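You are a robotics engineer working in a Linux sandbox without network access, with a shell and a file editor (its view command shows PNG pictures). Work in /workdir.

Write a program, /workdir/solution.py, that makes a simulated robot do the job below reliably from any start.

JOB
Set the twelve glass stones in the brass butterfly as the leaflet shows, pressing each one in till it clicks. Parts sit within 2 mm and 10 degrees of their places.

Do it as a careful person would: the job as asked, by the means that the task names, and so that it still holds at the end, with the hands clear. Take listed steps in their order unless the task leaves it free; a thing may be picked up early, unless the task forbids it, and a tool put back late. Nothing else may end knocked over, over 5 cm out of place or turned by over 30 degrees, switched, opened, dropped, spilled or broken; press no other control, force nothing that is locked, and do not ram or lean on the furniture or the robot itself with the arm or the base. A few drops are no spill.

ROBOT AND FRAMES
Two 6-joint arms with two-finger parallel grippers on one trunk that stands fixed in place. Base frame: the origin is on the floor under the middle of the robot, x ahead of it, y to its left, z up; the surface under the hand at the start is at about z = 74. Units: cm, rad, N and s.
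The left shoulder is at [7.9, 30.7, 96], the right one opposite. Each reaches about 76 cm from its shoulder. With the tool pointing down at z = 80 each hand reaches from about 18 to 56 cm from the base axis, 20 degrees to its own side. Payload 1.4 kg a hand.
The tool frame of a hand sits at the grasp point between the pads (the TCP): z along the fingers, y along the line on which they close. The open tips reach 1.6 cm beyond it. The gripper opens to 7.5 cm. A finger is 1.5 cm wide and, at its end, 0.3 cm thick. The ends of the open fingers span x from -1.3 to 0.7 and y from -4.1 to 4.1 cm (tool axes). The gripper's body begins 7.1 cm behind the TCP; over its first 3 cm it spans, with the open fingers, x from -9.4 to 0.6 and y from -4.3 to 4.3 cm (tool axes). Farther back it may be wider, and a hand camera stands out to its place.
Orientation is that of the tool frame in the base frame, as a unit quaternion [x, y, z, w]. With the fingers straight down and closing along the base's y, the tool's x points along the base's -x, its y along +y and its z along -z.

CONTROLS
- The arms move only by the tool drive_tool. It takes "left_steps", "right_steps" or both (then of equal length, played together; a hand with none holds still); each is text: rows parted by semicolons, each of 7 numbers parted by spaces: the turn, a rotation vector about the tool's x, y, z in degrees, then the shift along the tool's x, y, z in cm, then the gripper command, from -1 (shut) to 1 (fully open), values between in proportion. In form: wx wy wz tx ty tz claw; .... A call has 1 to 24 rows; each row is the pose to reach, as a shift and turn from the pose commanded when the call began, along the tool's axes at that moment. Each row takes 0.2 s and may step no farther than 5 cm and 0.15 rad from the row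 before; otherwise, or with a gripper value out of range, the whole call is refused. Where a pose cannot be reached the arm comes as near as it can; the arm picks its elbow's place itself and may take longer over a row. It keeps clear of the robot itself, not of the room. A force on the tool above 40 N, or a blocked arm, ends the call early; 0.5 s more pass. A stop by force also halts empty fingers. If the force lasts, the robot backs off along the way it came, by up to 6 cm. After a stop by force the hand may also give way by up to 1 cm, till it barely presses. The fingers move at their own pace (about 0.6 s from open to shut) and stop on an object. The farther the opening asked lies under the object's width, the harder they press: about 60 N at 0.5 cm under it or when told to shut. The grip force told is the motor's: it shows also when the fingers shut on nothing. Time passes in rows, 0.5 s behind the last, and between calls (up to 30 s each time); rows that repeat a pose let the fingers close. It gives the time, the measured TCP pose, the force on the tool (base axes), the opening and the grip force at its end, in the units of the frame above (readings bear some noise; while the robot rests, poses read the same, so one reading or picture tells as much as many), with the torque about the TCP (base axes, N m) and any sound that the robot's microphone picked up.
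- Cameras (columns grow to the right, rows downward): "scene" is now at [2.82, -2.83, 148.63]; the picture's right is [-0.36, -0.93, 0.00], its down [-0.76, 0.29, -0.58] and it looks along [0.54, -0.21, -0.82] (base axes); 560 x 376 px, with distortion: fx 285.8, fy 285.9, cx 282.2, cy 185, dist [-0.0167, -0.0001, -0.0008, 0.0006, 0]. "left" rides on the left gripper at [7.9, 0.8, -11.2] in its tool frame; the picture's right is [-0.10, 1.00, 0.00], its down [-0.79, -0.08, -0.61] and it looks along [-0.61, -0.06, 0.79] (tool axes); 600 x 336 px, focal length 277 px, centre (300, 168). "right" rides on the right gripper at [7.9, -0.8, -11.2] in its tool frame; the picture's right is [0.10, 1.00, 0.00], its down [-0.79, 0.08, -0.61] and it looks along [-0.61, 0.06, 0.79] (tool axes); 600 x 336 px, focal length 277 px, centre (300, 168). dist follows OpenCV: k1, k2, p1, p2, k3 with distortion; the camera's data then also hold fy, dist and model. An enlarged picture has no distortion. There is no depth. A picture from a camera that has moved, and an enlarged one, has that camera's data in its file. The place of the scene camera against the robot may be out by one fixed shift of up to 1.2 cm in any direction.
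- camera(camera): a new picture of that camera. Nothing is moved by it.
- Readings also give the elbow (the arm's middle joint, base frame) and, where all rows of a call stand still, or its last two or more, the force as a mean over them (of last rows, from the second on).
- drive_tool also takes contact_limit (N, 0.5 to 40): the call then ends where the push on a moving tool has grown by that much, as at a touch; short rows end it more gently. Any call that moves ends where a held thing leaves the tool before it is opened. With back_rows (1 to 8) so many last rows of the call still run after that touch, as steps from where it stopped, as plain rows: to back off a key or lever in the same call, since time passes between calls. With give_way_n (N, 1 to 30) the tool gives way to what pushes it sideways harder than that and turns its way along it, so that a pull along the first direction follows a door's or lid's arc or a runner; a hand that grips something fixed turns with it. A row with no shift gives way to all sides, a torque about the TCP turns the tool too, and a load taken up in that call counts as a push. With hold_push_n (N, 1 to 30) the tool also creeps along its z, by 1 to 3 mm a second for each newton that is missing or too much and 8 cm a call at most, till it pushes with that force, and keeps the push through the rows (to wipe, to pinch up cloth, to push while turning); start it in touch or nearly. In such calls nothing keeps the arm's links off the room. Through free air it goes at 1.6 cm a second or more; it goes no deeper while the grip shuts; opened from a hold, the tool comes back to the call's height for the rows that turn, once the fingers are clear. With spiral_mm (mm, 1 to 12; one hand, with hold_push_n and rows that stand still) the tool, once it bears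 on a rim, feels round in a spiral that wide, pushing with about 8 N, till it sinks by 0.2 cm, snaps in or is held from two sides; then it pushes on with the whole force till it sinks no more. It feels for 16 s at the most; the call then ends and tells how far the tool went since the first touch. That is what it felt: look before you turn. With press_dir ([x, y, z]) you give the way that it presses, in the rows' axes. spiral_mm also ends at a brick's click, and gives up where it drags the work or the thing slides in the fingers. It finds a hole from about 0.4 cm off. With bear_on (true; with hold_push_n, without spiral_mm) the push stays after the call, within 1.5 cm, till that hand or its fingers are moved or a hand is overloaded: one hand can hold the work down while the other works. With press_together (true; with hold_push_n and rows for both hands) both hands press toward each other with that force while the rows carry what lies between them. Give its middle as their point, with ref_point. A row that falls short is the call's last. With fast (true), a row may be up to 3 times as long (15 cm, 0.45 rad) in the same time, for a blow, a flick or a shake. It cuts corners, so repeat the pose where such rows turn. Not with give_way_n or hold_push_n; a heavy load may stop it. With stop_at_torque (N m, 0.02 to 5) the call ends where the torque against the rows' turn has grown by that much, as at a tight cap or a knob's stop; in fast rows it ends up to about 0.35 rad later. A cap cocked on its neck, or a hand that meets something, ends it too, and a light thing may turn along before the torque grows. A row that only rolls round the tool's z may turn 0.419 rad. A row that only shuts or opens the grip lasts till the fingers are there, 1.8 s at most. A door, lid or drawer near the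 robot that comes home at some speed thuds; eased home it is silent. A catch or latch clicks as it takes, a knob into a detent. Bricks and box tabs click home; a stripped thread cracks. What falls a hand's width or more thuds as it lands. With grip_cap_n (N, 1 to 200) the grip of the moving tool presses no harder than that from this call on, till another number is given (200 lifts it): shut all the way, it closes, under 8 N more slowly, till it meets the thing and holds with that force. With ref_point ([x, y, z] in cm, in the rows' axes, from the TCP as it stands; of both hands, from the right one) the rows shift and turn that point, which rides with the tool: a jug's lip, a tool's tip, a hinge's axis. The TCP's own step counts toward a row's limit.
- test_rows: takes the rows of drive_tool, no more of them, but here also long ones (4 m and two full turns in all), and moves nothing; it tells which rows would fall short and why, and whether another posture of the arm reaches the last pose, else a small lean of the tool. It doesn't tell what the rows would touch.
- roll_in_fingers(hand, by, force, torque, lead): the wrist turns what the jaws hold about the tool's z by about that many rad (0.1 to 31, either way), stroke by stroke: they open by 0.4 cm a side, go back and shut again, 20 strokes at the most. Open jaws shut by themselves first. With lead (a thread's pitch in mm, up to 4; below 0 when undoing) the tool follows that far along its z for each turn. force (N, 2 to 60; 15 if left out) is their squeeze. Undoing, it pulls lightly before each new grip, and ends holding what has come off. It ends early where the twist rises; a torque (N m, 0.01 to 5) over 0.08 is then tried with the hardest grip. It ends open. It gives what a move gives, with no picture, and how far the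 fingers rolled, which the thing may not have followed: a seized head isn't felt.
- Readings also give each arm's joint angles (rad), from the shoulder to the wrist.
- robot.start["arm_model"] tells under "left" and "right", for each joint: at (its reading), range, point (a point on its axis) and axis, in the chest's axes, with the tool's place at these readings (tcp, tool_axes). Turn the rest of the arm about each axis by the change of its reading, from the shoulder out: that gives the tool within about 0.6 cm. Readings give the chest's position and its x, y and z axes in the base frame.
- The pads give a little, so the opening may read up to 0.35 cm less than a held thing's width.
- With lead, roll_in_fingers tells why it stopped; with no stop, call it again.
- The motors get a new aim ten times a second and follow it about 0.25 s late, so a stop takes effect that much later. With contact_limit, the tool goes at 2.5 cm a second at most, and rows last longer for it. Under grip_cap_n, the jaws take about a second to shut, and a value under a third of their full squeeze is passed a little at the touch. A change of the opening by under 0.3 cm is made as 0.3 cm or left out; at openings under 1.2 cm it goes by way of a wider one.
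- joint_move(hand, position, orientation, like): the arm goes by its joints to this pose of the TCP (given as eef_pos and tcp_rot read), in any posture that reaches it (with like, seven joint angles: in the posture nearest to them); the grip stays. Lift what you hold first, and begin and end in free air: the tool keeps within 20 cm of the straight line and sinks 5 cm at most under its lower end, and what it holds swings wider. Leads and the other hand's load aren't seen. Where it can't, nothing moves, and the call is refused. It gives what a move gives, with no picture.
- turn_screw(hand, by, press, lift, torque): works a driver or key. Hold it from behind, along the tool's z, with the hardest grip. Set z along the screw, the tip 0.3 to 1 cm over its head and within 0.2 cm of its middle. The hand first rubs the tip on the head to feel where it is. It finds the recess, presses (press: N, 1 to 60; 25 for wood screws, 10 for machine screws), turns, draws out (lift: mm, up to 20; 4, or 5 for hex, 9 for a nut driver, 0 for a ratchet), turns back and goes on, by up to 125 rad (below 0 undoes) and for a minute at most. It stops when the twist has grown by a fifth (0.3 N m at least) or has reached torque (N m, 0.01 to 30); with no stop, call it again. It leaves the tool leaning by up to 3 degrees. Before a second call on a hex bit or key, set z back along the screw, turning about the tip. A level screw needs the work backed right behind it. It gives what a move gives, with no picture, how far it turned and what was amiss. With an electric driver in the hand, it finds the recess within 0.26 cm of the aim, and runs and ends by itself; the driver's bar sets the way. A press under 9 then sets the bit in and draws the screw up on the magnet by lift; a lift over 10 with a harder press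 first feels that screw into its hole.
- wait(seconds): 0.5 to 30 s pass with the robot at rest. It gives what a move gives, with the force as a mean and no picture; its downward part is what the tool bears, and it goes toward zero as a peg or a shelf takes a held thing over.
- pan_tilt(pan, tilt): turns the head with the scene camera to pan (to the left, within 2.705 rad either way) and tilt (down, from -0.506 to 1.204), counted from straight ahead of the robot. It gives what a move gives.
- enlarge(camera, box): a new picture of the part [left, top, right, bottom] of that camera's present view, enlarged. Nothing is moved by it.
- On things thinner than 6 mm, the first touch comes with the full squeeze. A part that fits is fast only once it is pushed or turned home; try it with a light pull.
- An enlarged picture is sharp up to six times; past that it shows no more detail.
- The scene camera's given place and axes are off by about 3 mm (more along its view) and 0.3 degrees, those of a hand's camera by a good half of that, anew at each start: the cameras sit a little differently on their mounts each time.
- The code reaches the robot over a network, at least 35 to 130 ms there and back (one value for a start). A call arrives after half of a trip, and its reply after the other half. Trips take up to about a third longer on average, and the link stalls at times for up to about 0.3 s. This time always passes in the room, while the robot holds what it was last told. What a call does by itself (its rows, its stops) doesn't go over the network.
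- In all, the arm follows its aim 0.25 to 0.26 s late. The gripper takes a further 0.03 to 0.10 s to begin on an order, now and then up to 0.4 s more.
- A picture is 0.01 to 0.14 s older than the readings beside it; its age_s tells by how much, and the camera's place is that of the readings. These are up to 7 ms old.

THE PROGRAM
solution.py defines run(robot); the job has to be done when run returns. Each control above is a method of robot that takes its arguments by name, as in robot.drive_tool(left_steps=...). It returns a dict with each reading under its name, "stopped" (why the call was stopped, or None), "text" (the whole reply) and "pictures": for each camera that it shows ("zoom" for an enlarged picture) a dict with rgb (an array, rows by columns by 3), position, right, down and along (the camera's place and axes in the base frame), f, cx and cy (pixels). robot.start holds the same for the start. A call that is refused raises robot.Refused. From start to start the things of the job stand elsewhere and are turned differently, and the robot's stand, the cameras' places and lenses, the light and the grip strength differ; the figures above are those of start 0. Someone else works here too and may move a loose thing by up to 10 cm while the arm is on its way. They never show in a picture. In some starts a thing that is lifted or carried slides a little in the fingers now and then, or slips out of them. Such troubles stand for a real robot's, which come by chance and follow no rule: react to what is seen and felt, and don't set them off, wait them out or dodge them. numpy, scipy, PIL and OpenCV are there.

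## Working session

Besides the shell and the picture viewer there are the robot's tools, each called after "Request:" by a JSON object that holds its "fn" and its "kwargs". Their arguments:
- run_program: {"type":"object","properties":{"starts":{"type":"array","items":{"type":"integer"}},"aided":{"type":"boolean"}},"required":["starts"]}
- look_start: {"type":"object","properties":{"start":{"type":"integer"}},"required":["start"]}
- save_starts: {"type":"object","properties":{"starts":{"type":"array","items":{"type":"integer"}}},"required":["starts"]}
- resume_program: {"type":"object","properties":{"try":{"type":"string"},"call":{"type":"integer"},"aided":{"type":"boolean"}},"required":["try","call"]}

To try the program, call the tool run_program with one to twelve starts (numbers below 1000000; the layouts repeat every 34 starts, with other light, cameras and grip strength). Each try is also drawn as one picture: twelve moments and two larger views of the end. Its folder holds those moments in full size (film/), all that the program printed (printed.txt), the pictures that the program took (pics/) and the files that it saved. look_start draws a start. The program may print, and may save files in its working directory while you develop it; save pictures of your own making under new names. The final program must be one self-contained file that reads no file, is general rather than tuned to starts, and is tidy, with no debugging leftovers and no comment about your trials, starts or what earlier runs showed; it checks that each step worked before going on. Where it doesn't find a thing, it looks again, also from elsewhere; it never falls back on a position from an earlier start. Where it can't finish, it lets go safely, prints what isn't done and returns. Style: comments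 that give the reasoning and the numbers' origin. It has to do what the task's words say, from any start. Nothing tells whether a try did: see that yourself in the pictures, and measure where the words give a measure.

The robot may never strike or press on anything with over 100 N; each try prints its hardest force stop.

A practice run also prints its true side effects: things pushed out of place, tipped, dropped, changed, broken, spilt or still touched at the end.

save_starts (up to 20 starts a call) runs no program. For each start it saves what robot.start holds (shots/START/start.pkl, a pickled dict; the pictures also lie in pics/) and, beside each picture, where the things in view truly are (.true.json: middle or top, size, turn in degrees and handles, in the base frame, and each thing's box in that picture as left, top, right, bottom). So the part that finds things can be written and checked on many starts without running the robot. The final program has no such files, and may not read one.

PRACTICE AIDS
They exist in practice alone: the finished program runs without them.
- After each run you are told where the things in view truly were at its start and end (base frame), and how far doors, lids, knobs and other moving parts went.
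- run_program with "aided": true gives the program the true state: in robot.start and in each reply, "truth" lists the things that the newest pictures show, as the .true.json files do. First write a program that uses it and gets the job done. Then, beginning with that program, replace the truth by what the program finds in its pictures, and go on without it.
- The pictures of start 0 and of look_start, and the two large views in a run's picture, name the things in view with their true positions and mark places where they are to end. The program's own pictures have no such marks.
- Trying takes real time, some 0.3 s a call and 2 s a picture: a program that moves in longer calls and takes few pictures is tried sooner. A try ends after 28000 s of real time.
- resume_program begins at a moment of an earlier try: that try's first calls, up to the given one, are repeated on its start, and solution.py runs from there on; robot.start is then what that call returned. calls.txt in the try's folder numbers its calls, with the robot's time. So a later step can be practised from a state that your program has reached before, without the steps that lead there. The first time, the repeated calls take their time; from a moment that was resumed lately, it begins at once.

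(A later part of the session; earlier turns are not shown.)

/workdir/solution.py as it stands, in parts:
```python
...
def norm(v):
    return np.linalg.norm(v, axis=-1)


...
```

View /workdir/runs/051_start158/film.png

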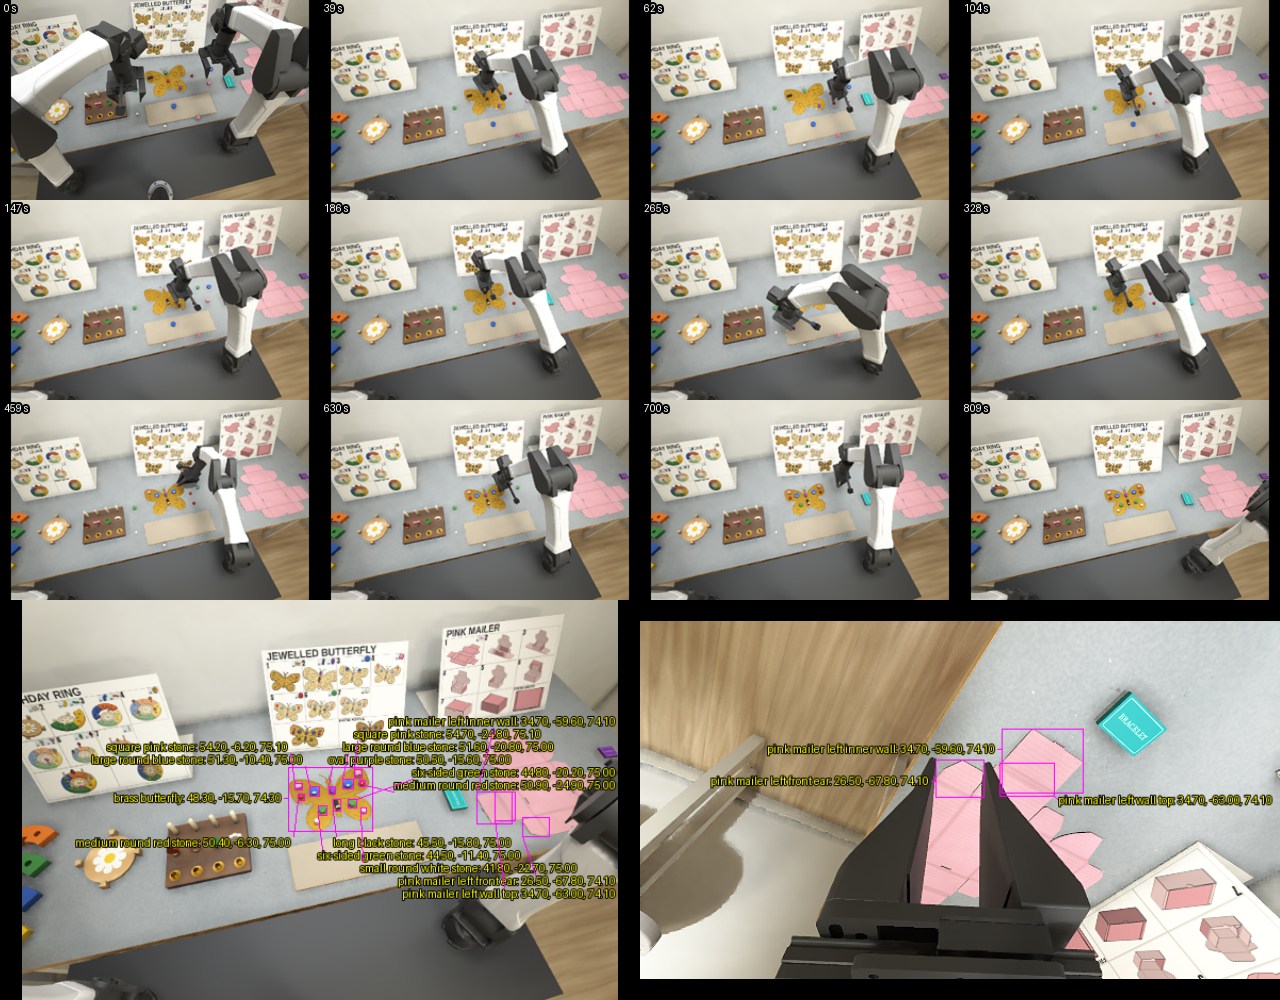

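```bash
cd /workdir; sed -n 1,110p solution.py
```

```text
"""Set the twelve glass stones in the brass butterfly in the leaflet's order, pressing each in till it clicks.

A bezel leaves its stone 0.05 cm of play, while the arms' readings err by millimetres and degrees. So:

1. With the arms aside, the scene camera charts the table: butterfly, loose stones, free ground, other things.
2. Each arm learns the errors of its joints from views of the butterfly.
3. A stone is looked at closely, taken, and looked at again in the fingers. One that lies badly or in the way
   is first put down elsewhere. A butterfly beyond easy reach is drawn nearer, and slid back at the end.
4. With stone and bezel seen in one picture, the stone is worked in corner first and pressed till it clicks.

Whenever a check fails, the hand puts down what it holds and the table is looked at afresh.
Units are cm, rad and N, with angles written in degrees where DEG follows.
"""
import collections
import copy
import functools
import itertools

import cv2
import numpy as np
from scipy.interpolate import CubicSpline
from scipy.optimize import least_squares
from scipy.spatial.transform import Rotation

# ---------------------------------------------------------------- geometry

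X, Y, Z = np.eye(3)
DEG = np.pi / 180


def rot(vector):
    return Rotation.from_rotvec(vector).as_matrix()


def rotvec(matrix):
    return Rotation.from_matrix(matrix).as_rotvec()


def norm(v):
    return np.linalg.norm(v, axis=-1)


def unit(v):
    return v / np.maximum(norm(v), 1e-9)[..., None]


def dot(a, b):
    return np.sum(a * b, -1)


def ramp(value, low, high):
    """0 at low, 1 at high, linear between."""
    return np.clip((value - low) / (high - low), 0, 1)


def lifted(points, height):
    """Plane points as space points."""
    return np.c_[points, np.broadcast_to(height, len(points))]


class Pose:
    """A rigid placement; calling it maps points from the thing's frame outward."""

    def __init__(self, R=np.eye(3), p=(0, 0, 0)):
        self.R, self.p = np.array(R, float), np.array(p, float)

    def __call__(self, points):
        return np.asarray(points) @ self.R.T + self.p

    def __matmul__(self, other):
        return Pose(self.R @ other.R, self(other.p))

    @property
    def inv(self):
        return Pose(self.R.T, -self.p @ self.R)

    def moved(self, shift):
        return Pose(self.R, self.p + shift)

    def turned(self, vector, pivot):
        R = rot(vector)
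        return Pose(R @ self.R, R @ (self.p - pivot) + pivot)


def angle(a, b):
    """By how much two poses are turned against each other."""
    return np.arccos(np.clip((np.sum(a.R * b.R) - 1) / 2, -1, 1))


def polygon(n, a, b):
    """n corners on an ellipse with these half axes, anticlockwise like all plans here."""
    t = 2 * np.pi * np.arange(n) / n
    return np.c_[a * np.cos(t), b * np.sin(t)]


def rectangle(a, b):
    return np.array([[a, -b], [a, b], [-a, b], [-a, -b]])


def side_normals(plan):
    d = unit(np.roll(plan, -1, 0) - plan)
    return np.c_[d[:, 1], -d[:, 0]]


def grown(plan, by):
    """The plan with each side moved outward."""
    n = side_normals(plan)
    m = np.roll(n, 1, 0)
    return plan + by * (n + m) / (1 + dot(n, m))[:, None]
```

```bash
cd /workdir; for s in 157 158; do echo == $s; grep -n -i -E "stop|thud|blocked|left the tool|slip" runs/051_start$s/calls.txt | cut -c1-200 | head -12; done; echo; for s in 149 150 151 152 154 155 156 157 158 159; do echo $s thud=$(grep -c -i thud runs/051_start$s/calls.txt) blocked=$(grep -c -i blocked runs/051_start$s/calls.txt) click=$(grep -c -i click runs/051_start$s/calls.txt); done; head -5 runs/051_start157/calls.txt | cut -c1-250
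```

```text
== 157
== 158

149 thud=0 blocked=0 click=0
150 thud=0 blocked=0 click=0
151 thud=0 blocked=0 click=0
152 thud=0 blocked=0 click=0
154 thud=0 blocked=0 click=0
155 thud=0 blocked=0 click=0
156 thud=0 blocked=0 click=0
157 thud=0 blocked=0 click=0
158 thud=0 blocked=0 click=0
159 thud=0 blocked=0 click=0
1 5.4 s drive_tool
2 6.2 s drive_tool
3 11.6 s drive_tool
4 12.4 s drive_tool
5 13.6 s pan_tilt
```

```bash
cd /workdir; sed -n 110,200p solution.py
```

```text
# ---------------------------------------------------------------- the parts

# The kit's measures, all taken from close pictures of it.
# The stones' outlines; round and oval ones are cut with 16 sides.
PLANS = {'black': rectangle(.65, 1.7), 'purple': polygon(16, .8, 1.3), 'blue': polygon(16, 1.4, 1.4),
         'pink': rectangle(.9, .9), 'red': polygon(16, .9, .9), 'green': polygon(6, 1.25, 1.25),
         'white': polygon(16, .712, .712)}
# The bezels' middles in the order of the leaflet's steps. The butterfly's frame lies on top of its plate,
# x towards the right wing's tip and y towards the head; the left wing mirrors the right.
SEATS = {'black': (0, -2.75), 'purple': (0, 2.27), 'blue': (5.22, 3.27), 'pink': (9.34, 6.28),
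         'red': (9.34, 2.47), 'green': (4.43, -3.55), 'white': (6.84, -6.67)}
BEZELS = [(kind, np.array([side * x, y, 0])) for kind, (x, y) in SEATS.items()
          for side in ((-1, 1) if x else (1,))]
PLATE, RIM = .42, .30   # the plate's thickness, and the bezels' height over it
GAP, WALL = .05, .17    # a bezel's play round its stone, and its wall's thickness
# What is engraved on the right wing: a line 0.26 cm inside the plate's edge, from tail to head, and five veins.
BORDER = np.array([
    (0, -6.42), (.35, -6.03), (.71, -5.07), (.81, -4.85), (1.21, -4.65), (1.47, -4.73), (1.7, -5.02),
    (2.44, -6.31), (3.78, -7.9), (4.72, -8.57), (6.06, -9.04), (7.01, -8.98), (7.88, -8.54),
    (8.71, -7.73), (9.27, -6.24), (9.18, -4.74), (8.5, -3.05), (7.41, -1.86), (6.65, -1.37),
    (6.29, -1.18), (6.08, -1.02), (6.12, -.43), (6.64, -.21), (7.89, .07), (9.3, .46), (10.23, .89),
    (11.35, 2.2), (11.72, 3.46), (11.9, 5.53), (11.65, 7.49), (11.07, 8.5), (10.03, 8.89),
    (8.68, 8.83), (7.08, 8.38), (4.67, 7.11), (2.55, 5.15), (1.84, 4.02), (1.56, 3.65), (1.13, 3.6),
    (.64, 4.58), (.45, 5.46), (.66, 5.87), (.47, 6.58), (0, 6.76)])
VEINS = np.array([[(1.6, 2.65), (4.02, 6.06), (7.64, 7.67)], [(6.86, 3.87), (8.54, 4.36), (11.05, 4.37)],
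                  [(1.85, .26), (5.99, .75), (9.85, .86)], [(1.85, -.76), (5.53, -1.55), (8.34, -3.96)],
                  [(2, -4.35), (3.62, -6.57), (5.66, -8.29)]])


# ---------------------------------------------------------------- pictures and edge fitting

class View:
    """A picture without distortion and the camera that took it."""

    def __init__(self, picture):
        self.rgb = np.asarray(picture['rgb'], np.float32)
        u, _, v = np.linalg.svd(np.stack([picture[k] for k in ('right', 'down', 'along')], 1))
        self.pose = Pose(u @ v, picture['position'])
        self.f = picture['f']
        self.centre = np.array([picture['cx'], picture['cy']]) - .5   # whole numbers at pixel middles
        self.size = np.array(self.rgb.shape[1::-1])
        self.ground = np.percentile(self.rgb[::8, ::8].max(-1), 60)   # the brightness of what fills most of it

    def project(self, points):
        local = self.pose.inv(points)
        return self.centre + self.f * local[..., :2] / np.maximum(local[..., 2:], .1)

    def on_level(self, pixel, height):
        """The point at this height that the pixel shows."""
        ray = self.pose.R @ np.r_[(pixel - self.centre) / self.f, 1]
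        return self.pose.p + ray * (height - self.pose.p[2]) / min(ray[2], -.05)

    def scale(self, points):
        """Pixels per cm at these points."""
        return self.f / np.maximum(self.pose.inv(points)[..., 2], 1)

    def holds(self, pixels, margin=3):
        return np.all((pixels > margin) & (pixels < self.size - 1 - margin), -1)

    def sample(self, pixels):
        pixels = pixels.astype(np.float32)
        return cv2.remap(self.rgb, pixels[..., 0], pixels[..., 1], cv2.INTER_LINEAR,
                         borderMode=cv2.BORDER_REPLICATE)


class Scan:
    """Colour profiles across model edges, and the place along each where the edge really is.

    A profile runs the way of towards and has ten samples to the reach (cm) within which the edge is sought.
    It is averaged over 0.14 cm of the edge's length against the grain.
    """

    STEPS = np.arange(-15, 16)

    def __init__(self, view, pose, points, tangents, towards, reach):
        self.view, self.points = view, points
        self.pixels = view.project(pose(points))
        along = unit(view.project(pose(points + .01 * tangents)) - self.pixels)
        across = np.c_[-along[:, 1], along[:, 0]]
        way = view.project(pose(points + .01 * towards)) - self.pixels
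        self.across = across * np.where(dot(way, across) < 0, -1, 1)[:, None]
        scale = view.scale(pose(points))
        self.step = np.maximum(reach * scale, 3) / 10   # edges are blurred over some 3 pixels
        grid = self.pixels[:, None] + (self.STEPS * self.step[:, None])[..., None] * self.across[:, None]
        spread = (np.maximum(1, .07 * scale)[:, None] * along)[:, None]
        self.colours = sum(view.sample(grid + k * spread) for k in (-1, -.5, 0, .5, 1)) / 5

    @staticmethod
    def rise(values):
```

```bash
cd /workdir; cat > dev/check51.py <<'EOF'
import numpy as np
# butterfly (x,y,turn); then purple, black, blue*2, pink*2, red*2, green*2, white*2 as (x,y,z,turn)
D={
149:"52.9 -7.9 -81|55.0 -7.5 75.0 -80|50.1 -8.3 75.0 -80|55.2 -2.2 75.0 -58|56.9 -12.5 75.0 55|57.4 2.3 75.1 -171|60.5 -16.0 75.1 -80|53.7 1.7 75.0 99|56.8 -16.6 75.0 -102|50.0 -12.8 75.0 -81|48.6 -4.1 75.0 -81|45.1 -2.3 75.0 -149|47.4 -15.7 75.0 -148",
150:"53.3 6.2 105|51.2 5.7 75.0 104|56.0 6.9 75.0 104|48.9 10.4 75.0 82|51.5 0.4 75.0 150|45.0 13.7 75.1 -166|49.7 -4.3 75.1 -75|53.3 -3.4 75.0 38|48.7 14.6 75.0 149|57.9 2.9 75.0 -136|55.7 11.4 75.0 -76|61.5 1.3 75.0 -8|58.1 14.5 75.0 37",
151:"54.7 -19.5 87|52.5 -19.4 75.0 -93|57.5 -19.7 75.0 -93|51.2 -24.5 75.0 155|51.8 -14.2 75.0 87|49.0 -9.9 75.1 86|48.0 -28.5 75.1 -93|52.8 -10.1 75.0 -117|51.8 -28.7 75.0 -160|58.1 -24.1 75.0 147|58.5 -15.3 75.0 27|61.7 -13.1 75.0 -139|61.0 -26.7 75.0 -161",
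152:"61.0 -15.6 -106|63.0 -16.2 75.0 -106|58.2 -14.8 75.0 -106|62.6 -21.5 75.0 119|65.4 -11.5 75.0 74|64.3 -26.3 75.1 164|69.5 -8.4 75.1 -17|65.8 -7.3 75.0 -175|60.7 -25.2 75.0 -83|56.2 -18.8 75.0 -46|58.7 -10.4 75.0 -166|52.6 -20.3 75.0 -173|56.4 -7.2 75.0 73",
154:"44.0 -0.4 91|41.8 -0.5 75.0 91|46.8 -0.3 75.0 -88|40.7 4.7 75.0 92|41.0 -5.7 75.0 2|38.1 -9.9 75.1 -89|37.6 8.7 75.1 1|41.9 -9.8 75.0 24|41.4 8.8 75.0 46|47.7 -4.7 75.0 92|47.5 4.1 75.0 31|50.9 -7.0 75.0 25|50.5 6.6 75.0 113",
155:"55.4 -5.0 6|55.2 -2.9 75.0 6|55.7 -7.8 75.0 -174|60.3 -1.3 75.0 141|49.9 -2.4 75.0 -39|64.0 2.1 75.1 -174|45.5 0.2 75.1 -85|64.4 -1.7 75.0 6|45.9 -3.6 75.0 -39|60.2 -8.2 75.0 -114|51.4 -9.1 75.0 126|62.9 -11.0 75.0 -17|49.4 -12.4 75.0 -174",
156:"44.5 -16.7 -86|46.6 -16.6 75.0 -86|41.6 -16.9 75.0 93|48.0 -21.7 75.0 139|47.3 -11.3 75.0 116|51.2 -25.6 75.1 -176|50.0 -7.0 75.1 3|47.4 -25.8 75.0 162|46.2 -7.3 75.0 -19|40.6 -12.6 75.0 153|41.1 -21.3 75.0 -146|38.2 -23.9 75.0 -19|37.3 -10.4 75.0 25",
157:"58.9 -14.1 -90|61.1 -14.1 75.0 -90|56.1 -14.1 75.0 -91|62.1 -19.3 75.0 -157|62.1 -8.9 75.0 135|65.1 -23.4 75.1 -179|65.1 -4.8 75.1 90|61.3 -4.8 75.0 180|61.3 -23.4 75.0 -112|55.3 -18.5 75.0 -149|55.3 -9.7 75.0 90|52.2 -21.0 75.0 -91|52.2 -7.4 75.0 45",
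158:"48.3 -15.7 -88|50.5 -15.6 75.0 -88|45.5 -15.8 75.0 -89|51.3 -10.4 75.0 159|51.6 -20.8 75.0 -65|54.2 -6.2 75.1 -179|54.7 -24.8 75.1 3|50.4 -6.3 75.0 -134|50.9 -24.9 75.0 -65|44.5 -11.4 75.0 31|44.8 -20.2 75.0 -149|41.4 -9.1 75.0 90|41.8 -22.7 75.0 -44",
159:"58.4 -14.9 -93|60.5 -15.0 75.0 87|55.5 -14.8 75.0 -93|61.8 -9.8 75.0 20|61.3 -20.2 75.0 -47|64.9 -5.9 75.1 -93|64.1 -24.5 75.1 178|60.3 -24.3 75.0 42|61.1 -5.7 75.0 -70|54.9 -10.3 75.0 -33|54.5 -19.1 75.0 148|51.3 -21.4 75.0 155|51.9 -7.8 75.0 109"}
SEATS = {'black': (0, -2.75), 'purple': (0, 2.27), 'blue': (5.22, 3.27), 'pink': (9.34, 6.28),'red': (9.34, 2.47), 'green': (4.43, -3.55), 'white': (6.84, -6.67)}
K='purple black blue blue pink pink red red green green white white'.split()
SYM=dict(purple=180,black=180,pink=90,green=60)
for s,t in D.items():
    r=[list(map(float,x.split())) for x in t.split('|')]; b=r[0]; st=np.array(r[1:])
    a=np.radians(b[2]); R=np.array([[np.cos(a),-np.sin(a)],[np.sin(a),np.cos(a)]])
    loc=(st[:,:2]-b[:2])@R
    want=np.array([(np.sign(l[0])*SEATS[k][0],SEATS[k][1]) for k,l in zip(K,loc)])
    assert len({tuple(w) for w in want})==12
    # the butterfly's turn is told to a whole degree only, so fit the pattern rigidly
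    A,B=loc-loc.mean(0),want-want.mean(0); u,_,v=np.linalg.svd(A.T@B); Q=u@v
    err=np.linalg.norm(A@Q-B,axis=1)
    tw=[abs((x[3]-b[2]+SYM[k]/2)%SYM[k]-SYM[k]/2) for k,x in zip(K,st) if k in SYM]
    print(s,'max off %.2f cm'%err.max(),'pattern offset',np.round(loc.mean(0)-want.mean(0),2),'max turn %.0f deg'%max(tw),'z',sorted(set(st[:,2])))
EOF
python3 dev/check51.py; cmp solution.py runs/051_start157/solution.py && echo "solution.py is the tested file"
```

```text
149 max off 0.09 cm pattern offset [-0.04 -0.09] max turn 1 deg z [np.float64(75.0), np.float64(75.1)]
150 max off 0.10 cm pattern offset [ 0.02 -0.08] max turn 1 deg z [np.float64(75.0), np.float64(75.1)]
151 max off 0.09 cm pattern offset [-0.03 -0.05] max turn 1 deg z [np.float64(75.0), np.float64(75.1)]
152 max off 0.07 cm pattern offset [ 0.02 -0.13] max turn 1 deg z [np.float64(75.0), np.float64(75.1)]
154 max off 0.08 cm pattern offset [-0.01 -0.08] max turn 1 deg z [np.float64(75.0), np.float64(75.1)]
155 max off 0.09 cm pattern offset [ 0.02 -0.1 ] max turn 1 deg z [np.float64(75.0), np.float64(75.1)]
156 max off 0.10 cm pattern offset [ 0.01 -0.14] max turn 1 deg z [np.float64(75.0), np.float64(75.1)]
157 max off 0.12 cm pattern offset [ 0.02 -0.06] max turn 1 deg z [np.float64(75.0), np.float64(75.1)]
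158 max off 0.08 cm pattern offset [-0.01 -0.09] max turn 1 deg z [np.float64(75.0), np.float64(75.1)]
159 max off 0.07 cm pattern offset [-0.01 -0.15] max turn 1 deg z [np.float64(75.0), np.float64(75.1)]
solution.py is the tested file
```

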